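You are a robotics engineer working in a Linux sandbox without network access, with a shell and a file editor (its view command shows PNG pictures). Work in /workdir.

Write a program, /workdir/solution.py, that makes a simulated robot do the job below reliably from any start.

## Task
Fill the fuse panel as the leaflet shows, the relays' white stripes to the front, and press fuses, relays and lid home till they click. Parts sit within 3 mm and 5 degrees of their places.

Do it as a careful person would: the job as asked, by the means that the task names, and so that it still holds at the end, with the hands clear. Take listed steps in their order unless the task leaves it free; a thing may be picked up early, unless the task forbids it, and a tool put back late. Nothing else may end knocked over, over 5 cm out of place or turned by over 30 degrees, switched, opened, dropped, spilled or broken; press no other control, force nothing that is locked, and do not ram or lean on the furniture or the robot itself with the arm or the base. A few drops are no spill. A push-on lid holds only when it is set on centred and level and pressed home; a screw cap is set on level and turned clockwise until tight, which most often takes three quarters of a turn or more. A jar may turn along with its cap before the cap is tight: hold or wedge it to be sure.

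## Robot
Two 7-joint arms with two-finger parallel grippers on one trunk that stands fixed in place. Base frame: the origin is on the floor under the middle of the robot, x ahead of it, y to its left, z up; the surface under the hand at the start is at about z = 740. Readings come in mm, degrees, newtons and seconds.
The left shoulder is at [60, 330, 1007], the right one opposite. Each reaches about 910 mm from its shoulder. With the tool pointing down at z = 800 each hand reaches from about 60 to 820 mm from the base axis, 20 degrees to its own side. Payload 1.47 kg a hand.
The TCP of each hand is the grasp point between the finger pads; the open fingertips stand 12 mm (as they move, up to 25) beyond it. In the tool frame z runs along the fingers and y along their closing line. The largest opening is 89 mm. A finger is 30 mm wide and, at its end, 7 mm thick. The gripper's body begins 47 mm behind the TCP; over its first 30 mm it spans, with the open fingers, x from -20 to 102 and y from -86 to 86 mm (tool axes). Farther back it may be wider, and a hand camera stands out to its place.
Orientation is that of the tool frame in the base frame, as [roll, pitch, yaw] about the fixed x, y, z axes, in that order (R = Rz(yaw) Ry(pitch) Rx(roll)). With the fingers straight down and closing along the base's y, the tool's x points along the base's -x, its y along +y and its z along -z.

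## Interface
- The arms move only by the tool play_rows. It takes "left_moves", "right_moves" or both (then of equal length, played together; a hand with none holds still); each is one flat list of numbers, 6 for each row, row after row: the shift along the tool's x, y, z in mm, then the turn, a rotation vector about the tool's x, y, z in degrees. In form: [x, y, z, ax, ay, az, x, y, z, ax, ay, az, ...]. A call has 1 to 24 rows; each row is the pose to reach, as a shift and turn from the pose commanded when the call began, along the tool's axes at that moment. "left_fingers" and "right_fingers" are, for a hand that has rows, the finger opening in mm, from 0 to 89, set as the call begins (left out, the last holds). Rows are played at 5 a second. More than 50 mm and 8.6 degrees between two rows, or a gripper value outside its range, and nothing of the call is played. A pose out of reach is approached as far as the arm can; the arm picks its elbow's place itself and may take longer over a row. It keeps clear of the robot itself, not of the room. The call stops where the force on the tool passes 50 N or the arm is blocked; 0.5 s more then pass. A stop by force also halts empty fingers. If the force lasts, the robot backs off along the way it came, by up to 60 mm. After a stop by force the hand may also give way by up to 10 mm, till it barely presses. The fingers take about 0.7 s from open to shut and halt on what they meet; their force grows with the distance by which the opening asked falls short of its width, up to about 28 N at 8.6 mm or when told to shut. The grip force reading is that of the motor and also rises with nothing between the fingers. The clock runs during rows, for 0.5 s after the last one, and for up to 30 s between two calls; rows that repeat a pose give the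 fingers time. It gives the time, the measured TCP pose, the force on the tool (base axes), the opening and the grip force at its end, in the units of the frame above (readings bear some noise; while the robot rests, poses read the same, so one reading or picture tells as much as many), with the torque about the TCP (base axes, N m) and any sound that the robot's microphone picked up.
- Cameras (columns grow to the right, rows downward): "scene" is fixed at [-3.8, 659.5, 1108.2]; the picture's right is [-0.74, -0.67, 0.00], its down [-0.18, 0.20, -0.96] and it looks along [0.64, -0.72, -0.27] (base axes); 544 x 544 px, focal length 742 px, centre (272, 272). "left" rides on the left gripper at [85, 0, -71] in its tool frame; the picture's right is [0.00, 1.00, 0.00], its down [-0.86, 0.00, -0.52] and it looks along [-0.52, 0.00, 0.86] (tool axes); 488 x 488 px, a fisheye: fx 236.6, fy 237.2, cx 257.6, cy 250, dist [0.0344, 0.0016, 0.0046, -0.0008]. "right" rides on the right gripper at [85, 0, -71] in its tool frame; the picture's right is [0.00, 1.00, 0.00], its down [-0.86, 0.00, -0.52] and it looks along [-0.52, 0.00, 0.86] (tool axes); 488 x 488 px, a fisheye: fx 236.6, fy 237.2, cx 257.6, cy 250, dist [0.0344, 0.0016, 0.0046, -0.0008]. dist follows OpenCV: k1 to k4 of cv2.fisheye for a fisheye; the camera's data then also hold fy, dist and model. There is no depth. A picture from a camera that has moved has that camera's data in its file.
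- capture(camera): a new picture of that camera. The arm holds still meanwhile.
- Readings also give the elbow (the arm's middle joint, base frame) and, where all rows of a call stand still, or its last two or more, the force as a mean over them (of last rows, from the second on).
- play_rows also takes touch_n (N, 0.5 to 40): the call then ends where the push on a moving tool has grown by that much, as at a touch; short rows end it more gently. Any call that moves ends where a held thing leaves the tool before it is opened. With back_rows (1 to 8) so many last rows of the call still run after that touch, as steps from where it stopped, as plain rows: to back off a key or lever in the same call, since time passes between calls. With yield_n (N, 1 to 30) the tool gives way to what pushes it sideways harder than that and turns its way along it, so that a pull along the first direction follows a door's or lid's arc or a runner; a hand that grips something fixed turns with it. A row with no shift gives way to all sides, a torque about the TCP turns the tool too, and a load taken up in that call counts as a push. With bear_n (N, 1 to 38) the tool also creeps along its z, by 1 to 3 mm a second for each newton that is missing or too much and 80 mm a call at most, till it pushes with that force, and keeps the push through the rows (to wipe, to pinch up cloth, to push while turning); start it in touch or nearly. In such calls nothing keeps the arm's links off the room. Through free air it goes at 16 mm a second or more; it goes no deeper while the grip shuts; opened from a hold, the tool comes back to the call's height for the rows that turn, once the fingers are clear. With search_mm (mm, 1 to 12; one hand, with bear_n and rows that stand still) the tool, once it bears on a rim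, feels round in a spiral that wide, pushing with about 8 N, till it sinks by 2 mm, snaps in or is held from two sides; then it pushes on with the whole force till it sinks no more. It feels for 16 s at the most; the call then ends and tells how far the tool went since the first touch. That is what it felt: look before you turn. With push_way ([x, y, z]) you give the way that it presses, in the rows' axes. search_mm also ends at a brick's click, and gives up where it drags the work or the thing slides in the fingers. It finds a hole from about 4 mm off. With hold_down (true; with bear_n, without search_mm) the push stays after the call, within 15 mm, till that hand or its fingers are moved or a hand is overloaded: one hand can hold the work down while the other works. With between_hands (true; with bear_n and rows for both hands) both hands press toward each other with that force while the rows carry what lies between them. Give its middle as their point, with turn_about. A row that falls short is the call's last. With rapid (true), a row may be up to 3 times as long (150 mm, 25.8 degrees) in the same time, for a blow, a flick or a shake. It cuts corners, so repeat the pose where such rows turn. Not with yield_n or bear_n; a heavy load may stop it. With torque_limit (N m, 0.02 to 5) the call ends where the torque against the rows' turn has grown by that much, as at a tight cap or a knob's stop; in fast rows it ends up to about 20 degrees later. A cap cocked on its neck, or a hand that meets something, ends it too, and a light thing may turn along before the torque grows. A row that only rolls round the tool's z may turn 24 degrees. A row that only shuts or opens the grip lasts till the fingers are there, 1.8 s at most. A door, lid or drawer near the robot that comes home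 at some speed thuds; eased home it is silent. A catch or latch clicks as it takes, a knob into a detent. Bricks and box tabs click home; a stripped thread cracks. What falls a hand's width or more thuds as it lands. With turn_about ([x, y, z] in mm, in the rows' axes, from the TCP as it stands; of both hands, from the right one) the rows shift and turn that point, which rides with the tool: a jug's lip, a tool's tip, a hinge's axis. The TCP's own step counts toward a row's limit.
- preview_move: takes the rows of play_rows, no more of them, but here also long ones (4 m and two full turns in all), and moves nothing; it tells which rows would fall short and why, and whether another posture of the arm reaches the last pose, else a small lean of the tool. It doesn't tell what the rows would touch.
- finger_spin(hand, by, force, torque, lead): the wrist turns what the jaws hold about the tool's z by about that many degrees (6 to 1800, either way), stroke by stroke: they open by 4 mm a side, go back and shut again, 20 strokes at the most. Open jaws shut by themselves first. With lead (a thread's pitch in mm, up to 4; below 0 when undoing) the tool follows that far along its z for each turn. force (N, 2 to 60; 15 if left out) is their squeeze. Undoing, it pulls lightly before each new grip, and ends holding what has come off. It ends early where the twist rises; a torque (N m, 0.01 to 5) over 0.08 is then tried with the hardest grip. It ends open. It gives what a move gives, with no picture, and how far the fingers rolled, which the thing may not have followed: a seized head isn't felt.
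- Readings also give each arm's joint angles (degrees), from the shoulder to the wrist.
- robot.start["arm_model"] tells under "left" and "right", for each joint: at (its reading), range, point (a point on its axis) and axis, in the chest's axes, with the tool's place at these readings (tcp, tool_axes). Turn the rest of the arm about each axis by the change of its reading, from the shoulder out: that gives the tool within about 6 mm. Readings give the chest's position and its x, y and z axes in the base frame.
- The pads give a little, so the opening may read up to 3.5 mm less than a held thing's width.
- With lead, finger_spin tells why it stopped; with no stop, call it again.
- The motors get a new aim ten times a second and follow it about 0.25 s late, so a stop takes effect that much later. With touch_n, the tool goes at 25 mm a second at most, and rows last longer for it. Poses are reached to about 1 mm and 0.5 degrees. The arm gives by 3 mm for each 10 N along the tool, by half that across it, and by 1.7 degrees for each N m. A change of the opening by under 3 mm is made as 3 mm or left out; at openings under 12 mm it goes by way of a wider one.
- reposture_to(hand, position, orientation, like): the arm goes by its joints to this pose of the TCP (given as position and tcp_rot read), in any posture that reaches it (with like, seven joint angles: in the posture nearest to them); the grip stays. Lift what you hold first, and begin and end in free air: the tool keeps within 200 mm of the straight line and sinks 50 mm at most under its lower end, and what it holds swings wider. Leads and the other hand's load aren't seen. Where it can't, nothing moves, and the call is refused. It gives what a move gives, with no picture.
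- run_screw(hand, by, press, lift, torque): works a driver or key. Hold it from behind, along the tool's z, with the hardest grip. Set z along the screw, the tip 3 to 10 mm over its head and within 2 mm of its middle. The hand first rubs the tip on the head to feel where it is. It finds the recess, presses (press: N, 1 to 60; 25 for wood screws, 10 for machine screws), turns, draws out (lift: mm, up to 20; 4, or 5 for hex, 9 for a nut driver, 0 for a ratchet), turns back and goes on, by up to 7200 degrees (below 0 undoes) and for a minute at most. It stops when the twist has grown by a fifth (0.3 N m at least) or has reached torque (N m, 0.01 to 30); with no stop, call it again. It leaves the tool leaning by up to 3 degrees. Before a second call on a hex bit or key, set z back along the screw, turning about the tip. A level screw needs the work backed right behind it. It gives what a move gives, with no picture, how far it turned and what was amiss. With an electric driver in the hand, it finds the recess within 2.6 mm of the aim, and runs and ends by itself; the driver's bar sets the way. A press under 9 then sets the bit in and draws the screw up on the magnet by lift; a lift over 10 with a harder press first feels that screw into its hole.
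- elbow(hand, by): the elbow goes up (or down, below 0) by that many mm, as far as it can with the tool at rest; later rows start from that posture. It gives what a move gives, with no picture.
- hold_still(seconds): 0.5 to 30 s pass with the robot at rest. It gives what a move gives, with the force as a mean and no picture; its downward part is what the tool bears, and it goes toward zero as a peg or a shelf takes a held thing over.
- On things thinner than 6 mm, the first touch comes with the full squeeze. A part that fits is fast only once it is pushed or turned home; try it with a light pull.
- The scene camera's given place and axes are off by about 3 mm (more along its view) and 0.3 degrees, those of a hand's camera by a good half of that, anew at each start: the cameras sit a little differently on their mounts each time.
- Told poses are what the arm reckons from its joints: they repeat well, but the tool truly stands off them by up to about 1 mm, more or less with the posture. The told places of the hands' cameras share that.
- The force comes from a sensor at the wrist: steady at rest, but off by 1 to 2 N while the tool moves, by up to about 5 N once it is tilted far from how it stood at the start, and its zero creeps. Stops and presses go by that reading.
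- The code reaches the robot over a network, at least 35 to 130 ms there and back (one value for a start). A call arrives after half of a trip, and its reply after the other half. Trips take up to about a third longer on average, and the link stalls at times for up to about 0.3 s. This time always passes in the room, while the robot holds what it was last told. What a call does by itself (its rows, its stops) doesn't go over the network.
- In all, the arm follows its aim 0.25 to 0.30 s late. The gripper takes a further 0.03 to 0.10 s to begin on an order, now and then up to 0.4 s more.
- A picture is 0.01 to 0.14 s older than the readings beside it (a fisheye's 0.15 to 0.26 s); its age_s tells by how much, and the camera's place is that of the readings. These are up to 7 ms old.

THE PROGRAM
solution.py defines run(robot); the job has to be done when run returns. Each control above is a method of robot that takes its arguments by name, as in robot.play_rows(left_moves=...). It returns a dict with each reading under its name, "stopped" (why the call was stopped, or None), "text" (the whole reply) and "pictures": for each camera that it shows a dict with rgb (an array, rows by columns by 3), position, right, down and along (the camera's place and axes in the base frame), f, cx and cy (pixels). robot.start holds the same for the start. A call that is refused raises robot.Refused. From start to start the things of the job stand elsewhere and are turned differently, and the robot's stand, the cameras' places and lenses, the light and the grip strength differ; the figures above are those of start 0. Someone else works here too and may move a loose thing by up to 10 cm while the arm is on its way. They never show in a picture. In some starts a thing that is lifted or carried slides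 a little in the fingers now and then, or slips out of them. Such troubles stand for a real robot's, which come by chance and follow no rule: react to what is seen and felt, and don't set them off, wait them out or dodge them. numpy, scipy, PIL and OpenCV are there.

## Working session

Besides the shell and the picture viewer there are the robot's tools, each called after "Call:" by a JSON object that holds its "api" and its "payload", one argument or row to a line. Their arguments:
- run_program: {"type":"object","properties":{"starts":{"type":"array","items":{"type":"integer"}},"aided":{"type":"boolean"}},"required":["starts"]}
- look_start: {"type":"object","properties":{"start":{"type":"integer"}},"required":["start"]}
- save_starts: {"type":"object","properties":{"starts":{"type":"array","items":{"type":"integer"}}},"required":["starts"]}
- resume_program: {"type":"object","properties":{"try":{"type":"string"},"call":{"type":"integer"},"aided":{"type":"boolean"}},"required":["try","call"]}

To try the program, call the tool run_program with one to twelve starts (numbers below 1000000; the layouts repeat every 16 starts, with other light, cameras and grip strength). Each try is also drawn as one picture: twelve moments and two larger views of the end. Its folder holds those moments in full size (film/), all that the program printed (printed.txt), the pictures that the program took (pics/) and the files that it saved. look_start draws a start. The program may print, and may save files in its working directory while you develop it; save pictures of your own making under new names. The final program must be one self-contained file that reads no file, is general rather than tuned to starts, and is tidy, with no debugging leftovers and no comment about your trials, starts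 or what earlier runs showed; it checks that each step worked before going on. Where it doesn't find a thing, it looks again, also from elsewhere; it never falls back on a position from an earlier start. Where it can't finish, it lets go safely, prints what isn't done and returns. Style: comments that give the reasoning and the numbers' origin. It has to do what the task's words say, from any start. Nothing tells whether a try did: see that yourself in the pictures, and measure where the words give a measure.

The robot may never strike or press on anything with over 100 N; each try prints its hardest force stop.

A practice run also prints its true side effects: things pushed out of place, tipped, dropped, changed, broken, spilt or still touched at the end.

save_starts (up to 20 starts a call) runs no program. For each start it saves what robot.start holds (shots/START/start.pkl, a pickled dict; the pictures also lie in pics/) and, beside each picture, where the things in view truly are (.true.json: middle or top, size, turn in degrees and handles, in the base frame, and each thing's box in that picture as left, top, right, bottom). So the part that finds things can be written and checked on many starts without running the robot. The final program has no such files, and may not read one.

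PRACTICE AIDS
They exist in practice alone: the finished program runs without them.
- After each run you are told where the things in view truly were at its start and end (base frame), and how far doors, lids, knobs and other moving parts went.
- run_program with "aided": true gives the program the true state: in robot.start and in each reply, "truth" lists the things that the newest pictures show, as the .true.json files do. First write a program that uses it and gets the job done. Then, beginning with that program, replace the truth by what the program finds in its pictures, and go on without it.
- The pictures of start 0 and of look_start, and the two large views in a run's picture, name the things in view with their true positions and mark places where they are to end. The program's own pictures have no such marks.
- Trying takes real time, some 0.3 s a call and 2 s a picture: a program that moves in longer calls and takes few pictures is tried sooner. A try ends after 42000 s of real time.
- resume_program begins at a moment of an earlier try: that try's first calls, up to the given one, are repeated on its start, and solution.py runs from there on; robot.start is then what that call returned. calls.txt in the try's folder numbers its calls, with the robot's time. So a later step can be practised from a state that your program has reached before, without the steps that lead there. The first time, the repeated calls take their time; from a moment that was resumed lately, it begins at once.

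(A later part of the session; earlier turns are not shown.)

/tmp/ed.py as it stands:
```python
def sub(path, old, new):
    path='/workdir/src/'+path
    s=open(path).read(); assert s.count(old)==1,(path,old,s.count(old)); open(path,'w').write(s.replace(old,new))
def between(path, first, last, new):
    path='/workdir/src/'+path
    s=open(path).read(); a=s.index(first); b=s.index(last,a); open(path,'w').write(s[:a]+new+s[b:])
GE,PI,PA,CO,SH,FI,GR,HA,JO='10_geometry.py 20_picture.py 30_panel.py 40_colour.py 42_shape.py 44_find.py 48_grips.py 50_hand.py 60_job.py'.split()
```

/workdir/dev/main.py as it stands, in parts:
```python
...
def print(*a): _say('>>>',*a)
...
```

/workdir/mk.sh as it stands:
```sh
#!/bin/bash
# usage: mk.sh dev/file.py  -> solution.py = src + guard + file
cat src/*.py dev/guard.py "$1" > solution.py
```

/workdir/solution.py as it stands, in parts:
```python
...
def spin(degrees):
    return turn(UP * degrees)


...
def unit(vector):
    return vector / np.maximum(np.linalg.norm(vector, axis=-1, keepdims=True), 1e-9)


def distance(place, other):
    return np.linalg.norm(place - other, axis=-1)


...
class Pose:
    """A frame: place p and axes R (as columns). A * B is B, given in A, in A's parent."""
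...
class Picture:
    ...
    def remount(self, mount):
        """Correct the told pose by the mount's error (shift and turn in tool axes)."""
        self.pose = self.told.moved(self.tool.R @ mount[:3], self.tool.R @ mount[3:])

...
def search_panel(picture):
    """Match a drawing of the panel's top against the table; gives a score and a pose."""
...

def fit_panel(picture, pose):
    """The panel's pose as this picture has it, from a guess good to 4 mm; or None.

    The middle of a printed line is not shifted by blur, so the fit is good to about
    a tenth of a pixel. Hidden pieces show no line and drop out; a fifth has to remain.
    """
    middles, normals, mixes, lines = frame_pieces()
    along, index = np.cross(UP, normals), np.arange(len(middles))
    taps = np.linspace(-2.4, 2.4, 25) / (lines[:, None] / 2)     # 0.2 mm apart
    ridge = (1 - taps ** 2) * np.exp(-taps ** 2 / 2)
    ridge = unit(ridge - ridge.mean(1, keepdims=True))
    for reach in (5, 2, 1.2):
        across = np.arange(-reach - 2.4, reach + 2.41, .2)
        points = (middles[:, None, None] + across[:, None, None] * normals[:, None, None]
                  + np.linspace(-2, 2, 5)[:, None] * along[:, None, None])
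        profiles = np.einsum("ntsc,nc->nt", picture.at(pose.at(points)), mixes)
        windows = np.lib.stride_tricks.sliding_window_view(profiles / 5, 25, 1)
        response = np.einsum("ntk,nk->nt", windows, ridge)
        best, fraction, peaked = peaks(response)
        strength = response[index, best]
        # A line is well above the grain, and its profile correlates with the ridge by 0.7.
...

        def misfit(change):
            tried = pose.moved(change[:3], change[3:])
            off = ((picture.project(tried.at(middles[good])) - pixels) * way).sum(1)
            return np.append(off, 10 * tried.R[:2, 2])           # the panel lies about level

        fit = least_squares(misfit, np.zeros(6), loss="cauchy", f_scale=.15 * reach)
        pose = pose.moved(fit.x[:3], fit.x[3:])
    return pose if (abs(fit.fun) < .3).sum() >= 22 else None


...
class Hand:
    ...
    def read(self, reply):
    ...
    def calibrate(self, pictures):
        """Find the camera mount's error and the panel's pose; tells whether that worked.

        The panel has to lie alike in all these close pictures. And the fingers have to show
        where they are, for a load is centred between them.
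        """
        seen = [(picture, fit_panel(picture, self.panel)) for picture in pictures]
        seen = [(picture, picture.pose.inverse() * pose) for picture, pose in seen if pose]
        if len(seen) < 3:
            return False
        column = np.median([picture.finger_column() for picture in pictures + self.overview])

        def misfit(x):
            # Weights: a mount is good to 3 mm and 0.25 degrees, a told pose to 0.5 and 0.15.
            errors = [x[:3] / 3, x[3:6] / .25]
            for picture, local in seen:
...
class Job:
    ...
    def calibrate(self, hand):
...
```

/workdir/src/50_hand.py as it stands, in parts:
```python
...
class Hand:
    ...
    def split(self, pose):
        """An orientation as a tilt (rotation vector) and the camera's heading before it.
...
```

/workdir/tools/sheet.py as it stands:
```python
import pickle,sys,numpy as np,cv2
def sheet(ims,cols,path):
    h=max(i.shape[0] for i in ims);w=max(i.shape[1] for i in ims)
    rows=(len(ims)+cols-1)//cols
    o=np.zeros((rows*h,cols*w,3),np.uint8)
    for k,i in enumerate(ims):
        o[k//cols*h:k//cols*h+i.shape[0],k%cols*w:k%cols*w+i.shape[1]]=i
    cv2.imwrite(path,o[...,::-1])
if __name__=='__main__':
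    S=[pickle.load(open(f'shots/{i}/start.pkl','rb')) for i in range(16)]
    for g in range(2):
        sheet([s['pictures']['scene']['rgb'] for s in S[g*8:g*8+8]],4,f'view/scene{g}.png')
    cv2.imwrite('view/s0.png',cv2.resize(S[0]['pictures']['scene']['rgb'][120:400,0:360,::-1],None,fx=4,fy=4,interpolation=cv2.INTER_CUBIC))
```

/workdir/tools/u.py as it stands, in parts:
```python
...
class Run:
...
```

```bash
cd /workdir; grep -n -B4 -A9 "panel #87 " runs/039_start304/trace.txt | cut -c1-220; echo; grep -E "calib" runs/039_start306/trace.txt;  grep -A1 -E "panel #" runs/039_start306/trace.txt | grep -v '^--' | cut -c1-200; echo; grep -B2 -A3 "panel #64 " runs/039_start300/trace.txt | cut -c1-200
python3 - <<'E'
import re,glob,collections
C=collections.Counter()
for f in sorted(glob.glob('/workdir/runs/0[34]*/trace.txt')):
    if '042_start402' in f or '038_start201' in f: continue
    step=None; last=None
    for l in open(f):
        if '=====' in l: step=' '.join(l.split('=====')[1].split()[:3])
        if 'panel #' in l: last='None' not in l
        elif 'press ' in l and last is not None:
            C[step,last,'miss' not in l]+=1; last=None
for s in sorted({k[0] for k in C}): print('%-22s seen: ok %d miss %d | unseen: ok %d miss %d'%(s,C[s,True,True],C[s,True,False],C[s,False,True],C[s,False,False]))
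E
```

```text
130-[572 869s]   panel #85 ('0.5 0.1 -0.1', np.float64(-0.01))
131-[577 875s]   panel #86 ('0.4 -0.2 -0.1', np.float64(0.08))
132-[577 875s] examine [85, 86, 87] 596 -161 (2.2 2.0) sure 1.00 at 596.4 -161.8 757.2 yaw -77 tilt 180 | err 1.4 0.2 0.2 yaw 101.0 tilt 180
133-[577 875s] free_up
134:[581 883s]   panel #87 ('3.1 -80.8 3.6', np.float64(0.86))
135-[584 887s]   panel #88 ('0.0 -0.3 -0.2', np.float64(-0.0))
136-[588 896s]   panel #89 ('0.2 -0.2 0.2', np.float64(-0.03))
137-[592 903s] picked #90 right lean 0 head 103 (2.2) w 8.8 at 595.5 -161.3 757.2 yaw -79 tilt 180 | err -0.5 0.7 -27.8 yaw 103.0 tilt 180 q 42 33 -29 106 22 46 -101
138-[599 920s] put down 535 -155 lean 0 head 20 q 40 21 -36 115 46 66 -41
139-[603 925s]   panel #90 ('0.5 -0.5 -0.2', np.float64(0.04))
140-[608 931s]   panel #91 ('0.3 -0.3 -0.2', np.float64(0.04))
141-[612 935s]   panel #92 ('-0.1 -0.5 0.0', np.float64(-0.0))
142-[612 935s] examine [91, 92, 93] 539 -166 (2.4 2.4) sure 1.00 at 541.5 -171.9 744.6 yaw -160 tilt 90 | err 0.5 0.1 0.6 yaw 20.0 tilt 90
143-[616 948s]   panel #93 None

[31 47s] calib True left 1.03 -1.92 -2.21 -0.18 -0.27 -0.13 639.5 -180.1 776.0 -89.99
[46 69s] calib True right -2.17 2.87 4.26 0.04 -0.20 0.12 639.1 -180.2 776.0 -89.90
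[50 75s]   panel #11 None
[54 79s]   panel #12 None
[59 84s]   panel #13 None
[59 84s] examine [12, 13, 14] 478 -490 (1.8 1.8) sure 0.00 at 478.5 -491.4 753.7 yaw -178 tilt 90 | err 8.5 -173.4 -5.3 yaw -123.0 tilt 0
[62 89s]   panel #14 None
[66 93s]   panel #15 None
[71 98s]   panel #16 None
[71 98s] examine [15, 16, 17] 489 -395 (1.4 1.4) sure 0.00 at 488.8 -405.6 759.0 yaw -125 tilt 0 | err 18.8 -87.6 -0.0 yaw -123.0 tilt 0
[74 103s]   panel #17 None
[78 107s]   panel #18 None
[83 112s]   panel #19 None
[83 112s] examine [18, 19, 20] 469 -318 (1.4 1.4) sure 1.00 at 469.6 -317.9 757.8 yaw -123 tilt 0 | err -0.4 0.1 -1.2 yaw -123.0 tilt 0
[87 121s]   panel #20 None
[90 126s] picked #21 right lean 10 head -33 (1.4) w 27.9 at 470.1 -317.8 758.1 yaw -123 tilt 0 | err 0.1 0.2 -28.9 yaw -123.0 tilt 0 q -8 1 11 148 -16 24 50
[102 147s]   panel #21 ('0.1 -0.1 -0.6', np.float64(0.04))
[107 154s]   panel #22 ('0.2 0.2 -0.5', np.float64(0.02))
[112 159s]   panel #23 ('0.2 -0.0 -0.0', np.float64(0.04))
[112 159s] examine [22, 23, 24] 552 -80 (1.2 1.1) sure 1.00 at 551.9 -83.5 753.3 yaw 162 tilt 90 | err -1.1 -1.5 -0.7 yaw -109.0 tilt 90
[115 165s]   panel #24 ('-0.4 0.2 -1.3', np.float64(-0.06))
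[118 168s]   panel #25 ('0.5 -0.2 -0.7', np.float64(0.04))
[122 176s]   panel #26 ('0.4 -0.5 -0.0', np.float64(-0.03))
[125 180s] picked #27 right lean 0 head -18 (1.8) w 38.0 at 551.8 -83.3 753.2 yaw 164 tilt 90 | err -0.2 0.7 -28.8 yaw 73.0 tilt 91 q 14 28 14 109 -9 44 51
[136 199s]   panel #27 ('0.4 0.1 -1.1', np.float64(-0.04))
[141 204s]   panel #28 ('0.1 0.3 -1.0', np.float64(-0.03))
[146 210s]   panel #29 ('0.4 -0.2 -0.9', np.float64(0.01))
[146 210s] examine [28, 29, 30] 500 -117 (1.4 1.3) sure 1.00 at 501.2 -119.5 752.9 yaw -154 tilt 90 | err -0.8 -0.5 -1.1 yaw -64.0 tilt 90
[149 215s]   panel #30 ('-0.3 0.1 -1.0', np.float64(-0.09))
[152 219s]   panel #31 ('0.5 -0.2 -1.4', np.float64(-0.04))
[156 227s]   panel #32 None
[159 232s] picked #33 right lean 5 head 116 (1.4) w 27.9 at 501.1 -119.4 752.9 yaw -155 tilt 90 | err 0.1 -0.4 -29.1 yaw -138.0 tilt 90 q 2 20 23 124 -4 39 -88
[170 251s]   panel #33 None
[174 255s]   panel #34 None
[179 260s]   panel #35 None
[179 260s] examine [34, 35, 36] 429 -121 (1.3 1.2) sure 1.00 at 432.2 -124.9 753.3 yaw -150 tilt 90 | err 0.2 -0.9 -0.7 yaw -60.0 tilt 90
[182 266s]   panel #36 ('-0.3 0.1 -1.6', np.float64(-0.09))
[185 270s]   panel #37 ('0.2 0.0 -1.3', np.float64(0.06))
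[189 278s]   panel #38 None
[189 278s] >>> grey relay: it is no longer where it was seen
[197 294s]   panel #39 None
[200 296s]   panel #40 None
[204 300s]   panel #41 None
[208 304s]   panel #42 None
[208 304s] examine [41, 42, 43] 379 -87 (1.3 1.3) sure 1.00 at 379.8 -91.2 753.3 yaw -156 tilt 90 | err -0.2 -1.2 -0.7 yaw -67.0 tilt 90
[211 310s]   panel #43 ('-0.5 0.2 -1.8', np.float64(-0.03))
[214 314s]   panel #44 ('0.6 -0.3 -1.4', np.float64(0.0))
[218 322s]   panel #45 None
[221 327s] picked #46 right lean -30 head 114 (1.9) w 27.9 at 380.6 -90.3 753.7 yaw -156 tilt 90 | err 1.6 0.7 -28.3 yaw -5.0 tilt 90 q 10 20 43 129 -46 62 -30
[233 351s]   panel #46 None
[237 356s]   panel #47 None
[242 360s]   panel #48 None
[242 360s] examine [47, 48, 49] 430 -120 (1.4 1.3) sure 1.00 at 429.2 -120.4 757.9 yaw -120 tilt 0 | err -0.8 -0.4 -1.1 yaw -120.0 tilt 0
[246 370s]   panel #49 None
[249 375s] picked #50 right lean 10 head -30 (1.5) w 27.9 at 429.5 -119.9 758.2 yaw -119 tilt 0 | err 0.5 0.1 -28.8 yaw -121.0 tilt 0 q 25 5 8 142 -19 30 79
[253 380s]   panel #50 ('0.4 0.1 -0.8', np.float64(0.0))
[253 380s] measure #51 (2.2) tip moved 0.3 -0.1 0.0 turn -0.1 1.3 0.1 at 489.2 -114.8 836.2 yaw -90 tilt 2 | err -0.8 -0.8 -0.8 yaw -90.0 tilt 1
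[257 385s]   panel #51 ('0.4 -0.4 0.3', np.float64(-0.02))
[257 385s]   panel #52 ('0.4 -0.4 0.3', np.float64(-0.02))
[282 406s] press CLICK xy 0.4 0.4 | 7.7/3 7.3/6 6.5/7 6.1/8 6.1/9 4.9/12 3.7/17 3.2/22 2.8/24 side 4.0 drift 1.1 true 670 -114 784 t1
[289 416s]   panel #52 None
[293 421s]   panel #53 None
[298 427s]   panel #54 None
[298 427s] examine [53, 54, 55] 478 -487 (1.8 1.8) sure 1.00 at 478.6 -491.1 753.1 yaw -177 tilt 90 | err -0.4 -0.1 -0.9 yaw -87.0 tilt 90
[301 433s]   panel #55 ('-0.0 3.0 -1.5', np.float64(0.06))
[304 436s]   panel #56 ('-0.6 0.2 -1.2', np.float64(-0.07))
[308 444s]   panel #57 None
[311 449s] picked #58 right lean 5 head 93 (2.4) w 27.9 at 479.0 -492.0 753.3 yaw -177 tilt 90 | err -1.0 0.0 -28.7 yaw -180.0 tilt 90 q 6 14 -28 131 18 40 -128
[322 469s]   panel #58 None
[326 472s]   panel #59 None
[330 476s]   panel #60 None
[330 476s] examine [59, 60, 61] 428 -470 (1.8 1.8) sure 1.00 at 423.7 -470.9 754.1 yaw 99 tilt 90 | err -1.3 0.1 0.1 yaw -171.0 tilt 90
[333 482s]   panel #61 ('0.2 3.2 -2.0', np.float64(0.02))
[336 485s]   panel #62 ('-0.3 0.4 -1.3', np.float64(-0.04))
[340 492s]   panel #63 None
[343 497s] picked #64 right lean -30 head 10 (2.5) w 27.9 at 424.3 -471.4 753.7 yaw 99 tilt 90 | err 0.3 -0.4 -28.3 yaw 29.0 tilt 90 q 3 24 -18 116 -6 69 -22
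[361 530s]   panel #64 ('-0.5 0.8 0.2', np.float64(0.07))
[365 535s]   panel #65 None
[370 540s]   panel #66 ('-0.3 1.0 0.2', np.float64(-0.07))
[370 540s] examine [65, 66, 67] 565 -436 (1.9 1.9) sure 1.00 at 566.8 -435.1 759.3 yaw 168 tilt 0 | err -0.2 -0.1 0.3 yaw 168.0 tilt 0
[374 551s]   panel #67 None
[377 555s] picked #68 right lean 10 head -102 (2.4) w 27.9 at 566.6 -435.7 759.0 yaw 168 tilt 0 | err -0.4 -0.7 -28.0 yaw 168.0 tilt 0 q 115 -45 -114 112 -58 65 132
[391 581s]   panel #68 ('-0.1 0.3 -0.5', np.float64(-0.01))
[396 586s]   panel #69 ('0.3 0.2 -1.0', np.float64(-0.04))
[401 591s]   panel #70 ('-0.3 0.1 -0.9', np.float64(-0.04))
[406 596s]   panel #71 ('0.1 0.2 -0.8', np.float64(-0.0))
[406 596s] examine [70, 71, 72] 492 -152 (1.8 1.8) sure 1.00 at 494.4 -152.8 753.9 yaw -98 tilt 90 | err -0.6 0.2 -0.1 yaw 0.0 tilt 90
[409 602s]   panel #72 ('-0.7 0.3 -1.2', np.float64(-0.06))
[412 605s]   panel #73 ('0.4 0.0 -1.2', np.float64(0.06))
[416 612s]   panel #74 None
[419 617s] picked #75 right lean 5 head -8 (2.5) w 27.9 at 494.4 -153.2 753.7 yaw -98 tilt 90 | err 0.4 -1.2 -28.3 yaw -76.0 tilt 90 q 27 12 -4 134 -3 30 34
[429 637s]   panel #75 None
[433 640s]   panel #76 None
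[438 645s]   panel #77 None
[438 645s] examine [76, 77, 78] 430 -152 (1.8 1.8) sure 1.00 at 429.8 -148.8 752.9 yaw -5 tilt 90 | err -1.2 0.2 -1.1 yaw 85.0 tilt 90
[441 651s]   panel #78 ('-0.5 0.2 -1.4', np.float64(-0.04))
[444 655s]   panel #79 ('0.2 -0.1 -1.2', np.float64(0.07))
[448 664s]   panel #80 None
[451 669s] picked #81 right lean -30 head -94 (2.5) w 27.9 at 430.4 -148.3 753.4 yaw -5 tilt 90 | err 0.4 0.7 -28.6 yaw 153.0 tilt 90 q 11 4 4 147 59 33 58
[463 694s]   panel #81 None
[467 698s]   panel #82 None
[472 702s]   panel #83 None
[472 702s] examine [82, 83, 84] 426 -225 (1.9 1.9) sure 1.00 at 429.9 -226.0 758.6 yaw -134 tilt 0 | err -0.1 -0.0 -0.4 yaw -134.0 tilt 0
[476 712s]   panel #84 None
[479 717s] picked #85 right lean 10 head -44 (2.6) w 27.9 at 429.8 -225.9 758.6 yaw -134 tilt 0 | err -0.2 -0.9 -28.4 yaw -134.0 tilt 0 q 2 -2 17 150 -18 29 78
[483 722s]   panel #85 ('-0.2 0.0 -0.5', np.float64(-0.03))
[483 722s] measure #86 (2.4) tip moved 0.1 0.0 0.2 turn 0.1 0.7 -0.0 at 489.5 -181.1 836.5 yaw -90 tilt 1 | err -0.5 -0.1 -0.5 yaw -90.0 tilt 0
[487 727s]   panel #86 ('0.5 -0.5 0.5', np.float64(-0.07))
[487 727s]   panel #87 ('0.5 -0.5 0.5', np.float64(-0.07))
[513 749s] press CLICK xy -0.4 0.1 | 7.2/4 6.7/6 6.4/7 6.0/8 5.7/10 4.8/12 4.1/17 3.3/21 -1.4/22 2.6/25 side 3.1 drift 1.3 true 670 -180 784 t0
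[519 757s]   panel #87 None
[523 762s]   panel #88 None
[528 768s]   panel #89 None
[528 768s] examine [88, 89, 90] 487 -404 (2.2 2.1) sure 1.00 at 488.8 -405.4 758.6 yaw -125 tilt 0 | err -0.2 -0.4 -0.4 yaw -125.0 tilt 0
[532 777s]   panel #90 None
[535 782s] picked #91 right lean 10 head -35 (2.6) w 27.9 at 488.6 -405.1 758.5 yaw -125 tilt 0 | err -0.4 -0.1 -28.5 yaw -125.0 tilt 1 q -9 5 0 144 -11 22 35
[547 801s]   panel #91 None
[551 805s]   panel #92 None
[556 810s]   panel #93 None
[556 810s] examine [92, 93, 94] 488 -404 (2.2 2.0) sure 1.00 at 489.5 -405.5 758.8 yaw -126 tilt 0 | err -0.5 -0.5 -0.2 yaw -126.0 tilt 0
[560 819s]   panel #94 None
[563 824s] picked #95 right lean 10 head -36 (2.6) w 27.9 at 489.4 -405.2 758.6 yaw -126 tilt 0 | err -0.6 -0.2 -28.4 yaw -126.0 tilt 0 q -4 5 -4 144 -11 23 36
[567 829s]   panel #95 ('-0.3 0.2 -0.3', np.float64(-0.02))
[567 829s] measure #96 (2.0) tip moved 0.0 -0.1 0.4 turn 0.1 0.7 -0.1 at 489.5 -246.7 835.1 yaw -90 tilt 1 | err -0.5 -0.7 -0.9 yaw -90.0 tilt 0
[571 834s]   panel #96 ('0.6 -0.2 0.5', np.float64(0.1))
[571 834s]   panel #97 ('0.6 -0.2 0.5', np.float64(0.1))
[596 855s] press CLICK xy -0.2 -0.1 | 7.0/3 6.5/5 6.3/6 5.8/7 5.4/9 4.6/11 3.6/16 2.4/22 2.4/22 side 3.7 drift 1.3 true 670 -246 784 t1
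[604 870s]   panel #97 None
[608 874s]   panel #98 None
[613 880s]   panel #99 None
[613 880s] examine [98, 99, 100] 795 39 (2.6 2.6) sure 1.00 at 798.6 33.3 763.1 yaw -60 tilt 0 | err -0.4 -0.7 -0.9 yaw -61.0 tilt 0
[621 900s]   panel #100 None
[624 905s] picked #101 right lean 34 head 30 (2.3) w 29.2 at 798.2 32.4 763.1 yaw -62 tilt 0 | err -0.8 -1.6 -28.9 yaw -61.0 tilt 0 q 22 63 7 59 -5 24 -2
[638 932s]   panel #101 ('-0.4 0.4 -0.3', np.float64(-0.05))
[643 939s]   panel #102 ('-0.5 0.1 -0.4', np.float64(-0.02))
[647 942s]   panel #103 ('-0.2 0.1 -0.3', np.float64(-0.01))
[647 942s] examine [102, 103, 104] 558 -257 (2.5 2.5) sure 1.00 at 554.0 -256.6 743.6 yaw -78 tilt 90 | err -0.0 0.4 -0.4 yaw -78.0 tilt 90
[650 949s]   panel #104 ('-0.2 1.4 -2.0', np.float64(0.05))
[653 952s]   panel #105 ('0.2 -0.0 -0.9', np.float64(-0.05))
[657 960s]   panel #106 ('0.3 -0.2 0.1', np.float64(-0.0))
[662 966s]   panel #107 ('0.1 -0.4 0.0', np.float64(-0.01))
[666 972s] picked #108 right lean -0 head 13 (2.0 1.8) w 29.2 at 552.9 -257.7 743.1 yaw -80 tilt 90 | err -1.1 0.3 -29.9 yaw -77.0 tilt 90 q 5 20 3 122 -2 38 -3
[677 990s]   panel #108 None
[682 996s]   panel #109 ('-0.2 0.4 -0.8', np.float64(0.05))
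[686 1000s]   panel #110 ('-0.1 -0.1 -0.7', np.float64(-0.03))
[686 1000s] examine [109, 110, 111] 500 -259 (2.5 2.5) sure 1.00 at 495.4 -259.7 744.8 yaw -81 tilt 90 | err -0.6 0.3 0.8 yaw -81.0 tilt 90
[690 1010s]   panel #111 ('0.1 0.1 -0.3', np.float64(0.0))
[694 1016s] picked #112 right lean 0 head 9 (3.1) w 29.2 at 496.0 -260.1 744.6 yaw -80 tilt 90 | err 1.0 -0.1 -27.4 yaw -81.0 tilt 90 q 6 16 3 129 -1 35 1
[705 1034s]   panel #112 ('-0.3 0.1 -0.3', np.float64(-0.03))
[705 1034s] measure #113 (2.9) tip moved -3.9 -0.1 -0.8 turn 0.1 -6.8 -0.1 at 487.7 -256.6 822.0 yaw -89 tilt 7 | err -0.3 -0.6 0.0 yaw -89.0 tilt 6
[709 1038s]   panel #113 ('0.4 -0.3 1.1', np.float64(0.11))
[709 1038s]   panel #114 ('0.4 -0.3 1.1', np.float64(0.11))
[728 1055s] press in xy -0.1 0.5 | 9.1/2 8.3/3 7.3/5 5.5/4 5.2/6 3.7/9 2.3/14 2.3/14 side 2.6 drift 0.8 true 628 -255 782 t0
[755 1088s]   panel #114 None
[759 1092s]   panel #115 None
[764 1098s]   panel #116 None
[764 1098s] examine [115, 116, 117] 765 92 (2.6 2.6) sure 1.00 at 769.8 85.7 762.5 yaw -60 tilt 0 | err -0.2 -0.3 -1.5 yaw -61.0 tilt 0
[773 1118s]   panel #117 None
[776 1123s] picked #118 right lean 34 head 30 (2.2) w 29.2 at 769.7 85.3 762.7 yaw -60 tilt 0 | err -0.3 -0.7 -30.3 yaw -61.0 tilt 0 q 32 63 -2 59 3 25 -1
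[787 1142s]   panel #118 ('-0.3 0.5 -0.2', np.float64(-0.01))
[792 1147s]   panel #119 ('-0.4 0.5 -0.1', np.float64(-0.01))
[796 1151s]   panel #120 ('-0.5 0.4 0.1', np.float64(0.02))
[800 1155s]   panel #121 ('-0.1 0.3 -0.1', np.float64(0.0))
[800 1155s] examine [120, 121, 122] 556 -310 (2.5 2.4) sure 1.00 at 548.2 -315.1 744.2 yaw -101 tilt 90 | err -0.8 -0.1 0.2 yaw 78.0 tilt 90
[803 1162s]   panel #122 ('-0.2 1.7 -1.4', np.float64(0.01))
[806 1165s]   panel #123 ('-0.3 0.7 -0.8', np.float64(-0.02))
[810 1173s]   panel #124 None
[814 1179s] picked #125 right lean 0 head -12 (2.9) w 29.2 at 548.5 -315.0 744.0 yaw -101 tilt 90 | err 0.5 0.0 -29.0 yaw 78.0 tilt 90 q 131 -30 -127 122 -36 44 38
[827 1202s]   panel #125 ('-0.5 0.0 -0.1', np.float64(-0.03))
[832 1207s]   panel #126 None
[836 1211s]   panel #127 ('-0.4 0.2 0.1', np.float64(-0.03))
[836 1211s] examine [126, 127, 128] 535 -367 (2.6 2.5) sure 1.00 at 528.5 -364.3 744.3 yaw -94 tilt 90 | err -0.5 0.7 0.3 yaw 86.0 tilt 90
[840 1221s]   panel #128 None
[844 1228s] picked #129 right lean 0 head -4 (3.0) w 29.2 at 528.2 -365.0 744.1 yaw -94 tilt 90 | err 0.2 -0.0 -28.9 yaw 86.0 tilt 90 q -3 20 -2 122 1 38 -1
[853 1243s]   panel #129 ('-0.3 0.2 -0.3', np.float64(-0.05))
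[853 1243s] measure #130 (2.9) tip moved -1.2 -0.5 0.3 turn -0.1 -0.8 -0.1 at 487.6 -256.0 821.4 yaw -89 tilt 1 | err -0.4 -0.0 -1.6 yaw 91.0 tilt 2
[857 1247s]   panel #130 ('0.0 -0.1 0.4', np.float64(-0.0))
[857 1247s]   panel #131 ('0.0 -0.1 0.4', np.float64(-0.0))
[877 1264s] press in xy 0.1 0.2 | 7.6/2 6.9/4 5.7/4 4.1/5 3.7/6 2.7/10 0.7/13 0.2/15 side 2.9 drift 0.6 true 601 -255 783 t1
[906 1298s]   panel #131 None
[911 1304s]   panel #132 None
[916 1309s]   panel #133 None
[916 1309s] examine [132, 133, 134] 502 59 (2.4 2.4) sure 1.00 at 501.2 56.0 756.6 yaw -119 tilt 0 | err 0.2 -0.0 -0.4 yaw -118.0 tilt 0
[920 1318s]   panel #134 None
[923 1322s] picked #135 left lean 10 head -28 (3.3) w 19.2 at 501.2 56.0 756.5 yaw -119 tilt 0 | err -0.8 -0.0 -28.5 yaw -118.0 tilt 0 q 53 19 -21 126 13 27 -6
[934 1342s]   panel #135 ('0.0 0.1 -0.7', np.float64(0.06))
[939 1348s]   panel #136 ('-0.2 0.2 -0.7', np.float64(-0.04))
[944 1354s]   panel #137 ('0.2 -0.0 -0.3', np.float64(0.02))
[944 1354s] examine [136, 137, 138] 551 -99 (2.7 2.6) sure 1.00 at 549.6 -97.7 742.9 yaw -90 tilt 90 | err -0.4 0.3 -0.1 yaw -90.0 tilt 90
[947 1361s]   panel #138 ('-0.1 0.4 -1.2', np.float64(-0.18))
< truncated lines 206-224 >
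...nel #150 None
[1075 1533s] picked #151 left lean 10 head -29 (2.2) w 19.2 at 479.8 15.4 757.1 yaw -118 tilt 0 | err -0.2 0.4 -27.9 yaw -118.0 tilt 0 q 84 27 -48 123 34 32 -15
[1087 1553s]   panel #151 None
[1092 1558s]   panel #152 None
[1100 1569s]   panel #153 None
[1100 1569s] examine [152, 153, 154] 470 27 (1.8 1.8) sure 1.00 at 470.0 29.7 755.7 yaw -123 tilt 0 | err 0.0 0.7 -8.3 yaw -121.0 tilt 180
[1104 1578s]   panel #154 None
[1107 1583s] picked #155 left lean 10 head -33 (2.4) w 19.2 at 469.1 30.3 755.7 yaw -124 tilt 0 | err -0.9 1.3 -35.3 yaw -121.0 tilt 180 q 26 16 11 128 -8 26 10
[1111 1588s]   panel #155 ('-0.2 -0.2 -0.5', np.float64(-0.0))
[1111 1588s] measure #156 (2.2) tip moved 1.1 -0.0 0.4 turn 0.0 -0.3 -0.0 at 489.1 -131.4 832.7 yaw -90 tilt 0 | err -0.9 -0.4 -8.3 yaw -88.0 tilt 180
[1115 1593s]   panel #156 ('0.2 -0.0 0.4', np.float64(-0.12))
[1115 1593s]   panel #157 ('0.2 -0.0 0.4', np.float64(-0.12))
[1147 1620s]    ! left stopped in row 1 (left hand): the arm was blocked (hand on something outside); the commanded pose is now the measured one at 631 -131 804 lean 12 head 0 q 39 58 4 58 -13 55 47 e
[1155 1628s]   panel #157 ('0.2 -0.2 -0.7', np.float64(0.01))
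[1155 1628s] measure #158 (2.5) tip moved -1.9 -0.0 -1.8 turn 0.0 -22.5 -0.0 at 490.6 -131.1 834.7 yaw -90 tilt 23 | err 1.6 -0.1 -7.3 yaw -88.0 tilt 179
[1159 1634s]   panel #158 ('0.1 0.1 0.4', np.float64(-0.05))
[1159 1634s]   panel #159 ('0.1 0.1 0.4', np.float64(-0.05))
[1169 1643s] press miss xy -0.1 0.3 | 1.9/0 4.8/0 side 0.5 drift 0.0 true 624 -131 788 t159
[1174 1648s]   panel #159 ('0.2 -0.2 -0.6', np.float64(-0.12))
[1174 1648s] measure #160 (2.7) tip moved 1.8 -0.0 -2.0 turn 0.1 2.3 -0.1 at 489.2 -131.7 837.9 yaw -90 tilt 2 | err 4.2 0.3 -4.1 yaw -88.0 tilt 158
[1178 1654s]   panel #160 ('0.3 -0.1 0.2', np.float64(-0.07))
[1178 1654s]   panel #161 ('0.3 -0.1 0.2', np.float64(-0.07))
[1186 1661s] press miss xy -0.5 0.0 | 4.7/0 4.4/0 side 0.4 drift 0.0 true 624 -131 788 t161
[1191 1666s]   panel #161 ('0.1 0.1 -0.5', np.float64(-0.04))
[1191 1666s] measure #162 (2.6) tip moved 0.9 -0.0 -1.4 turn 0.1 -2.4 -0.1 at 489.0 -132.1 839.5 yaw -89 tilt 3 | err 4.0 -0.1 -2.5 yaw -88.0 tilt 161
[1195 1672s]   panel #162 ('0.3 -0.1 0.4', np.float64(-0.02))
[1195 1672s]   panel #163 ('0.3 -0.1 0.4', np.float64(-0.02))
[1202 1678s] press miss xy -0.5 0.3 | 6.1/0 11.8/0 side 0.4 drift 0.0 true 623 -131 788 t159
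[1217 1707s]   panel #163 ('0.2 0.1 -0.9', np.float64(-0.02))
[1222 1712s]   panel #164 ('-0.1 0.1 -0.9', np.float64(-0.02))
[1227 1718s]   panel #165 ('-0.0 -0.1 -0.7', np.float64(-0.01))
[1227 1718s] examine [164, 165, 166] 529 -119 (1.8 1.7) sure 1.00 at 530.0 -116.2 749.4 yaw -132 tilt 180
[1230 1724s]   panel #166 ('-0.6 0.5 -1.0', np.float64(-0.07))
[1233 1728s]   panel #167 ('0.4 -0.1 -0.4', np.float64(-0.12))
[1237 1738s]   panel #168 ('0.5 -0.6 -0.1', np.float64(-0.07))
[1241 1744s] picked #169 right lean -0 head -42 (2.5) w 19.2 at 530.4 -116.5 749.3 yaw -131 tilt 180 | err 0.4 -0.5 -28.7 yaw -132.0 tilt 180 q 70 34 -49 116 36 47 42
[1254 1768s]   panel #169 ('0.1 0.3 -0.8', np.float64(-0.04))
[1259 1773s]   panel #170 ('-0.2 0.2 -0.4', np.float64(-0.06))
[1264 1778s]   panel #171 ('0.1 -0.2 -0.4', np.float64(-0.01))
[1264 1778s] examine [170, 171, 172] 530 -158 (2.3 2.2) sure 1.00 at 526.2 -158.1 741.5 yaw -69 tilt 90 | err -0.8 -0.1 -1.5 yaw -70.0 tilt 90
[1268 1788s]   panel #172 ('0.5 -0.3 -0.1', np.float64(0.02))
[1272 1794s] picked #173 right lean -0 head 20 (2.5) w 19.2 at 526.2 -158.6 741.5 yaw -70 tilt 90 | err -0.8 -0.6 -29.5 yaw -70.0 tilt 90 q 5 24 16 118 -10 40 7
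[1283 1812s]   panel #173 ('0.3 0.1 -0.6', np.float64(-0.03))
[1283 1812s] measure #174 (3.0) tip moved -1.3 0.4 -0.6 turn 0.0 -12.1 -0.1 at 490.7 -132.1 826.2 yaw -90 tilt 12 | err -0.3 -1.1 -1.8 yaw -90.0 tilt 13
[1287 1817s]   panel #174 ('0.5 -0.1 0.2', np.float64(-0.06))
[1287 1817s]   panel #175 ('0.5 -0.1 0.2', np.float64(-0.06))
[1311 1838s] press in xy 0.6 -0.0 | 5.2/4 5.0/4 4.1/7 4.1/9 4.0/11 4.0/15 3.3/20 2.1/23 -0.8/24 side 4.4 drift 1.1 true 629 -131 783 t8
[1342 1870s]   panel #175 ('0.5 -0.0 -0.6', np.float64(0.15))
[1347 1875s]   panel #176 ('0.2 0.1 -0.6', np.float64(0.04))
[1352 1880s]   panel #177 ('0.4 -0.1 -0.3', np.float64(0.04))
[1352 1880s] examine [176, 177, 178] 498 -43 (2.5 2.5) sure 1.00 at 496.4 -46.4 757.0 yaw -119 tilt 0 | err -0.6 -0.4 0.0 yaw -118.0 tilt 0
[1356 1891s]   panel #178 None
[1359 1895s] picked #179 right lean 10 head -29 (2.2) w 19.2 at 496.6 -46.4 757.0 yaw -119 tilt 0 | err 0.6 -0.4 -27.0 yaw -118.0 tilt 0 q 34 20 1 120 -16 37 76
[1371 1914s]   panel #179 ('0.2 0.1 -0.4', np.float64(-0.0))
[1371 1914s] survey 1
[1376 1921s]   panel #180 None
[1379 1923s]   panel #181 None
[1382 1926s]   panel #182 None
[1385 1929s]   panel #183 ('-0.0 0.3 -0.7', np.float64(-0.09))
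[1388 1932s]   panel #184 ('-0.4 0.7 -0.5', np.float64(0.02))
[1391 1935s]   panel #185 None
[1394 1938s]   panel #186 None
[1397 1941s]   panel #187 None
[1400 1944s]   panel #188 ('-0.1 0.2 -0.1', np.float64(-0.11))
[1406 1952s]   panel #189 None
[1409 1956s]   panel #190 None
[1412 1958s]   panel #191 None
[1415 1961s]   panel #192 ('-0.2 0.3 -0.6', np.float64(0.04))
[1418 1964s]   panel #193 None
[1421 1967s]   panel #194 None
[1424 1970s]   panel #195 None
[1427 1973s]   panel #196 None
[1430 1976s]   panel #197 ('0.3 -0.2 0.5', np.float64(-0.08))
[1436 1989s]   panel #198 ('0.2 0.2 -0.5', np.float64(-0.01))
[1444 2001s]   panel #199 None
[1449 2006s]   panel #200 None
[1454 2012s]   panel #201 None
[1454 2012s] examine [200, 201, 202] 562 77 (2.7 2.7) sure 1.00 at 561.9 75.6 755.8 yaw -118 tilt 0 | err -0.1 -0.4 -1.2 yaw -118.0 tilt 0
[1461 2030s]   panel #202 None
[1464 2034s] picked #203 right lean 10 head -29 (2.4) w 19.2 at 561.1 75.7 755.8 yaw -118 tilt 0 | err -0.9 -1.3 -29.2 yaw -118.0 tilt 0 q 31 43 14 83 -23 53 84
[1468 2040s]   panel #203 ('0.2 0.1 -0.6', np.float64(-0.03))
[1468 2040s] measure #204 (2.5) tip moved 0.5 -0.0 0.1 turn 0.1 0.8 -0.1 at 490.8 -165.8 833.6 yaw -90 tilt 1 | err -1.2 -0.8 -1.4 yaw -90.0 tilt 0
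[1472 2045s]   panel #204 ('0.3 -0.3 0.1', np.float64(-0.06))
[1472 2045s]   panel #205 ('0.3 -0.3 0.1', np.float64(-0.06))
[1496 2066s]    # stops so far: 3, the hardest at 51 N ['install', '_seat2', 'seat', 'g', 'press']
[1502 2075s]   panel #205 ('0.7 0.1 -0.1', np.float64(0.05))
[1507 2080s]   panel #206 ('0.4 0.2 -0.2', np.float64(0.03))
[1512 2085s]   panel #207 ('0.5 0.2 -0.3', np.float64(0.01))
[1512 2085s] examine [206, 207, 208] 516 -10 (2.6 2.6) sure 1.00 at 518.0 -5.5 756.6 yaw -119 tilt 0 | err 0.0 -0.5 -0.4 yaw -118.0 tilt 0
[1516 2096s]   panel #208 None
[1519 2100s] picked #209 right lean 10 head -28 (3.0) w 19.2 at 518.4 -5.6 756.5 yaw -118 tilt 0 | err 0.4 -0.6 -28.5 yaw -118.0 tilt 0 q 26 27 12 109 -22 42 81
[1523 2105s]   panel #209 ('-0.1 0.3 -0.6', np.float64(-0.06))
[1523 2105s] measure #210 (2.7) tip moved 0.5 0.1 0.1 turn -0.1 1.0 0.0 at 489.1 -199.6 833.4 yaw -90 tilt 1 | err -0.9 -0.6 -0.6 yaw -90.0 tilt 0
[1527 2110s]   panel #210 ('0.4 -0.4 -0.1', np.float64(-0.05))
[1527 2110s]   panel #211 ('0.4 -0.4 -0.1', np.float64(-0.05))
[1549 2129s] press CLICK xy -0.1 -0.2 | 6.4/3 5.8/5 5.5/6 5.3/8 5.1/8 4.8/12 3.6/17 2.7/22 2.7/22 side 3.2 drift 1.1 true 628 -199 779 t1
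[1557 2144s]   panel #211 None
[1562 2149s]   panel #212 None
[1567 2154s]   panel #213 None
[1567 2154s] examine [212, 213, 214] 520 92 (2.6 2.6) sure 1.00 at 522.9 96.4 756.8 yaw -119 tilt 0 | err -0.1 0.4 -0.2 yaw -118.0 tilt 0
[1571 2163s]   panel #214 None
[1574 2168s] picked #215 left lean 10 head -29 (2.9) w 19.2 at 523.1 96.4 756.8 yaw -119 tilt 0 | err 0.1 -0.6 -28.2 yaw -118.0 tilt 0 q 21 17 6 126 -2 26 -0
[1578 2173s]   panel #215 ('-0.1 -0.3 -0.3', np.float64(0.03))
[1578 2173s] measure #216 (2.9) tip moved -0.1 0.0 0.0 turn -0.0 1.0 0.0 at 488.5 -98.2 831.8 yaw -90 tilt 1 | err -0.5 -0.2 -0.2 yaw -89.0 tilt 0
[1582 2178s]   panel #216 ('0.3 -0.0 0.5', np.float64(-0.02))
[1582 2178s]   panel #217 ('0.3 -0.0 0.5', np.float64(-0.02))
[1605 2198s] press CLICK xy -0.2 -0.3 | 6.0/3 5.5/4 5.1/6 5.1/8 4.8/9 4.4/12 4.1/16 2.5/21 2.5/22 side 2.7 drift 1.0 true 601 -97 779 t1
[1614 2215s]   panel #217 None
[1619 2220s]   panel #218 ('0.2 0.2 -0.5', np.float64(0.08))
[1624 2225s]   panel #219 None
[1624 2225s] examine [218, 219, 220] 459 -22 (2.2 2.2) sure 1.00 at 457.6 -25.4 756.9 yaw -119 tilt 0 | err -0.4 -0.4 -0.1 yaw -118.0 tilt 0
[1631 2243s]   panel #220 None
[1634 2248s] picked #221 left lean 10 head -29 (1.4) w 19.2 at 457.9 -25.3 756.9 yaw -119 tilt 0 | err 0.9 0.7 -27.1 yaw -118.0 tilt 0 q 40 20 2 123 -6 28 18
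[1638 2252s]   panel #221 ('0.0 0.0 -0.7', np.float64(0.02))
[1638 2252s] measure #222 (2.4) tip moved 0.2 -0.0 0.1 turn 0.1 0.1 -0.1 at 489.0 -131.8 833.7 yaw -90 tilt 0 | err 0.0 0.2 -0.3 yaw -89.0 tilt 0
[1642 2257s]   panel #222 ('0.1 -0.0 0.1', np.float64(0.04))
[1642 2257s]   panel #223 ('0.1 -0.0 0.1', np.float64(0.04))
[1669 2280s] press in xy 0.2 -0.4 | 7.1/3 6.5/4 6.2/5 6.1/6 5.9/8 5.7/11 5.1/14 5.0/20 2.2/22 0.5/26 0.5/26 side 2.9 drift 0.9 true 601 -131 782 t2
[1704 2316s]   panel #223 None
[1709 2321s]   panel #224 None
[1714 2327s]   panel #225 None
[1714 2327s] examine [224, 225, 226] 537 30 (2.5 2.5) sure 1.00 at 540.1 35.2 756.6 yaw -119 tilt 0 | err 0.1 0.2 -0.4 yaw -118.0 tilt 0
[1723 2347s]   panel #226 None
[1726 2351s] picked #227 right lean 10 head -29 (3.4) w 19.2 at 540.1 35.1 756.6 yaw -118 tilt 0 | err 0.1 -0.9 -27.4 yaw -118.0 tilt 0 q 24 35 19 98 -28 48 86
[1730 2356s]   panel #227 ('-0.1 0.1 -0.9', np.float64(-0.02))
[1730 2356s] measure #228 (2.9) tip moved 0.3 0.2 0.2 turn -0.0 0.4 -0.0 at 489.1 -165.7 832.6 yaw -90 tilt 0 | err -0.9 -0.7 -0.4 yaw -90.0 tilt 1
[1734 2361s]   panel #228 ('0.6 -0.0 0.4', np.float64(0.02))
[1734 2361s]   panel #229 ('0.6 -0.0 0.4', np.float64(0.02))
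[1756 2380s] press in xy -0.1 -0.7 | 6.6/4 6.1/6 5.3/8 5.2/9 5.2/10 4.8/13 3.1/20 2.5/24 0.5/26 side 5.2 drift 0.7 true 601 -165 782 t2
[1784 2410s]   panel #229 ('0.4 0.2 -0.3', np.float64(0.07))
[1789 2416s]   panel #230 ('0.1 -0.0 -0.6', np.float64(-0.01))
[1794 2421s]   panel #231 ('0.4 -0.1 -0.3', np.float64(-0.01))
[1794 2421s] examine [230, 231, 232] 561 -94 (2.4 2.3) sure 1.00 at 565.2 -93.8 742.1 yaw -91 tilt 90 | err -0.8 0.2 -0.9 yaw -92.0 tilt 90
[1797 2427s]   panel #232 None
[1800 2430s]   panel #233 None
[1804 2437s]   panel #234 None
[1808 2444s] picked #235 right lean -0 head -1 (1.7) w 19.2 at 564.5 -94.0 742.1 yaw -90 tilt 90 | err -1.5 -1.0 -28.9 yaw -91.0 tilt 90 q 3 30 25 111 -17 44 39
[1819 2466s]   panel #235 ('0.6 -0.0 -1.1', np.float64(-0.03))
[1824 2471s]   panel #236 ('0.0 0.2 -0.8', np.float64(-0.01))
[1829 2476s]   panel #237 ('0.2 -0.2 -0.8', np.float64(0.07))
[1829 2476s] examine [236, 237, 238] 499 -120 (2.6 2.5) sure 1.00 at 499.8 -115.5 742.6 yaw -0 tilt 90 | err -0.2 -0.5 -0.4 yaw 0.0 tilt 90
[1833 2489s]   panel #238 None
[1837 2495s] picked #239 right lean -0 head -90 (2.9) w 19.2 at 500.4 -115.7 742.4 yaw 0 tilt 90 | err 0.4 -0.7 -28.6 yaw 0.0 tilt 90 q -1 20 25 125 -13 37 124
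[1855 2526s]   panel #239 ('-0.1 0.0 -1.0', np.float64(-0.0))
[1860 2531s]   panel #240 ('-0.4 0.1 -0.2', np.float64(0.01))
[1865 2536s]   panel #241 ('-0.1 -0.0 -0.4', np.float64(-0.08))
[1865 2536s] examine [240, 241, 242] 553 -201 (2.6 2.6) sure 1.00 at 551.8 -199.1 742.6 yaw -90 tilt 90 | err -0.2 -0.1 -0.4 yaw 89.0 tilt 90
[1868 2542s]   panel #242 None
[1871 2546s]   panel #243 None
[1875 2553s]   panel #244 ('0.6 0.0 0.2', np.float64(-0.07))
[1879 2559s] picked #245 right lean -0 head -0 (2.0) w 19.2 at 552.8 -198.9 742.6 yaw -92 tilt 90 | err 0.8 -0.9 -27.4 yaw 89.0 tilt 90 q -3 23 19 119 -11 40 23
[1890 2578s]   panel #245 ('0.1 0.2 -0.9', np.float64(-0.02))
[1895 2584s]   panel #246 ('-0.5 0.2 -0.6', np.float64(0.04))
[1900 2589s]   panel #247 ('0.0 -0.0 -1.0', np.float64(0.08))
[1900 2589s] examine [246, 247, 248] 499 -190 (2.7 2.7) sure 1.00 at 496.3 -189.7 742.3 yaw -73 tilt 90 | err -0.7 0.3 -0.7 yaw 107.0 tilt 90
[1904 2599s]   panel #248 None
[1908 2605s] picked #249 right lean -0 head 17 (2.9) w 19.2 at 496.4 -190.2 742.2 yaw -72 tilt 90 | err -0.6 -0.2 -28.8 yaw 107.0 tilt 90 q -0 18 18 126 -10 37 8
[1919 2623s]   panel #249 ('-0.1 0.3 -0.6', np.float64(-0.01))
[1919 2623s] measure #250 (2.8) tip moved -1.2 0.2 -0.1 turn 0.0 -8.0 -0.0 at 489.6 -199.9 826.0 yaw -90 tilt 8 | err -0.4 -0.9 -1.0 yaw 90.0 tilt 10
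[1923 2629s]   panel #250 ('0.3 0.0 0.4', np.float64(0.01))
[1923 2629s]   panel #251 ('0.3 0.0 0.4', np.float64(0.01))
[1945 2647s] press in xy -0.7 0.0 | 5.7/2 5.2/4 4.7/5 4.4/6 4.0/9 3.9/12 3.6/20 1.4/23 0.1/24 side 3.4 drift 0.8 true 601 -199 782 t3
[1972 2676s]   panel #251 None
[1975 2679s]   panel #252 None
[1978 2682s]   panel #253 None
[1978 2682s] examine [252, 253, 254] 650 -510 (1.5) sure 0.99 at 657.4 -504.6 771.7 yaw -98 tilt 0 | err -0.6 0.4 -0.3 yaw -98.0 tilt 0
[1982 2688s]   panel #254 None
[1985 2693s] picked #255 right lean 10 head -7 (1.2) w 69.9 at 657.4 -505.0 772.5 yaw -98 tilt 0 | err 0.4 -1.0 -27.5 yaw -98.0 tilt 0 q -14 31 -3 100 5 40 -13
[1989 2698s]   panel #255 ('-0.2 -0.0 -0.4', np.float64(-0.0))
[1989 2698s] measure #256 (1.1 1.1 1.0) tip moved -0.0 -0.1 -0.6 turn 0.1 0.8 0.4 at 488.5 -301.1 859.1 yaw -90 tilt 1 | err -0.5 -0.1 1.1 yaw -90.0 tilt 0

[453 648s] measure #63 (1.7) tip moved -0.6 -0.1 0.4 turn -0.1 0.2 0.0 at 538.9 -246.1 836.1 yaw -90 tilt 0 | err -0.1 -0.1 0.1 yaw -90.0 tilt 0
[457 653s]   panel #63 ('-0.1 -0.1 0.2', np.float64(0.03))
[457 653s]   panel #64 ('-0.1 -0.1 0.2', np.float64(0.03))
[484 676s] press CLICK xy 0.2 0.1 | 8.3/4 7.7/6 7.4/7 7.2/7 6.5/10 5.2/11 4.8/16 4.2/21 3.4/26 3.4/26 side 4.1 drift 1.4 true 720 -246 784 t0
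[486 680s] ===== maxi green 75 -11.5
[492 691s]   panel #64 ('2.0 -0.2 1.8', np.float64(0.14))
[496 696s]   panel #65 None
[501 702s]   panel #66 ('1.5 0.4 1.3', np.float64(0.05))
[501 702s] examine [65, 66, 67] 811 41 (2.5 2.5) sure 1.00 at 815.2 34.2 762.9 yaw -69 tilt 0 | err 0.2 0.2 -1.1 yaw -69.0 tilt 0
blade blue -83         seen: ok 37 miss 0 | unseen: ok 0 miss 0
blade blue 19          seen: ok 36 miss 1 | unseen: ok 0 miss 0
blade orange -49       seen: ok 38 miss 7 | unseen: ok 0 miss 0
blade red -15          seen: ok 34 miss 6 | unseen: ok 0 miss 0
blade red -83          seen: ok 35 miss 5 | unseen: ok 0 miss 0
blade white -49        seen: ok 35 miss 2 | unseen: ok 0 miss 0
blade yellow -15       seen: ok 35 miss 2 | unseen: ok 0 miss 0
blade yellow 19        seen: ok 35 miss 0 | unseen: ok 0 miss 0
lid black 0            seen: ok 2 miss 0 | unseen: ok 3 miss 0
maxi blue 75           seen: ok 44 miss 5 | unseen: ok 0 miss 0
maxi green 75          seen: ok 66 miss 29 | unseen: ok 0 miss 0
relay black 0          seen: ok 53 miss 1 | unseen: ok 0 miss 0
relay green 66         seen: ok 52 miss 3 | unseen: ok 0 miss 0
relay grey -66         seen: ok 51 miss 1 | unseen: ok 0 miss 0
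```

```bash
cd /workdir; cp -r src /tmp/src_042; cat > /tmp/e.py <<'E'
exec(open('/tmp/ed.py').read())
sub(HA,'''        seen = [(picture, fit_panel(picture, self.panel)) for picture in pictures]
''','''        # Two cameras may differ by 6 mm as yet, so each picture has to give its own guess.
        seen = [(picture, fit_panel(picture, search_panel(picture)[1])) for picture in pictures]
''')
sub(PA,'''def fit_panel(picture, pose):
    """The panel's pose as this picture has it, from a guess good to 4 mm; or None.
''','''def fit_panel(picture, guess):
    """The panel's pose as this picture has it, from a guess good to 4 mm; or None.
''')
sub(PA,'''    ridge = unit(ridge - ridge.mean(1, keepdims=True))
    for reach''','''    ridge = unit(ridge - ridge.mean(1, keepdims=True))
    pose = guess
    for reach''')
sub(PA,'''    return pose if (abs(fit.fun) < .3).sum() >= 22 else None''','''    return pose if (abs(fit.fun) < .3).sum() >= 22 and distance(pose.p, guess.p)[()] < 8 else None'''.replace('[()]',''))
E
python3 /tmp/e.py; ./mk.sh dev/main.py; python3 -m py_compile solution.py && echo ok; cat > /tmp/a.py <<'E'
exec(open('/workdir/tools/u.py').read())
R=Run('042_start402')
for name,ov,ks in (('left',(2,3),range(4,8)),('right',(0,1),range(8,12))):
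    h=Hand.__new__(Hand); h.panel=Pose([640,-176,776],spin(-90)); h.overview=[R[k] for k in ov]; P=[R[k] for k in ks]
    for p in P+h.overview: p.remount(np.zeros(6))
    print(name,h.calibrate(P),h.mount,h.panel.p,h.panel.yaw)
E
python3 /tmp/a.py
```

```text
ok
left True [-1.09  -1.547  1.689  0.056 -0.128  0.073] [ 639.271 -180.647  776.   ] -89.95019246264013
right True [-0.669  2.561  1.294  0.043 -0.163  0.204] [ 639.134 -179.2    776.   ] -89.91888130848355
```

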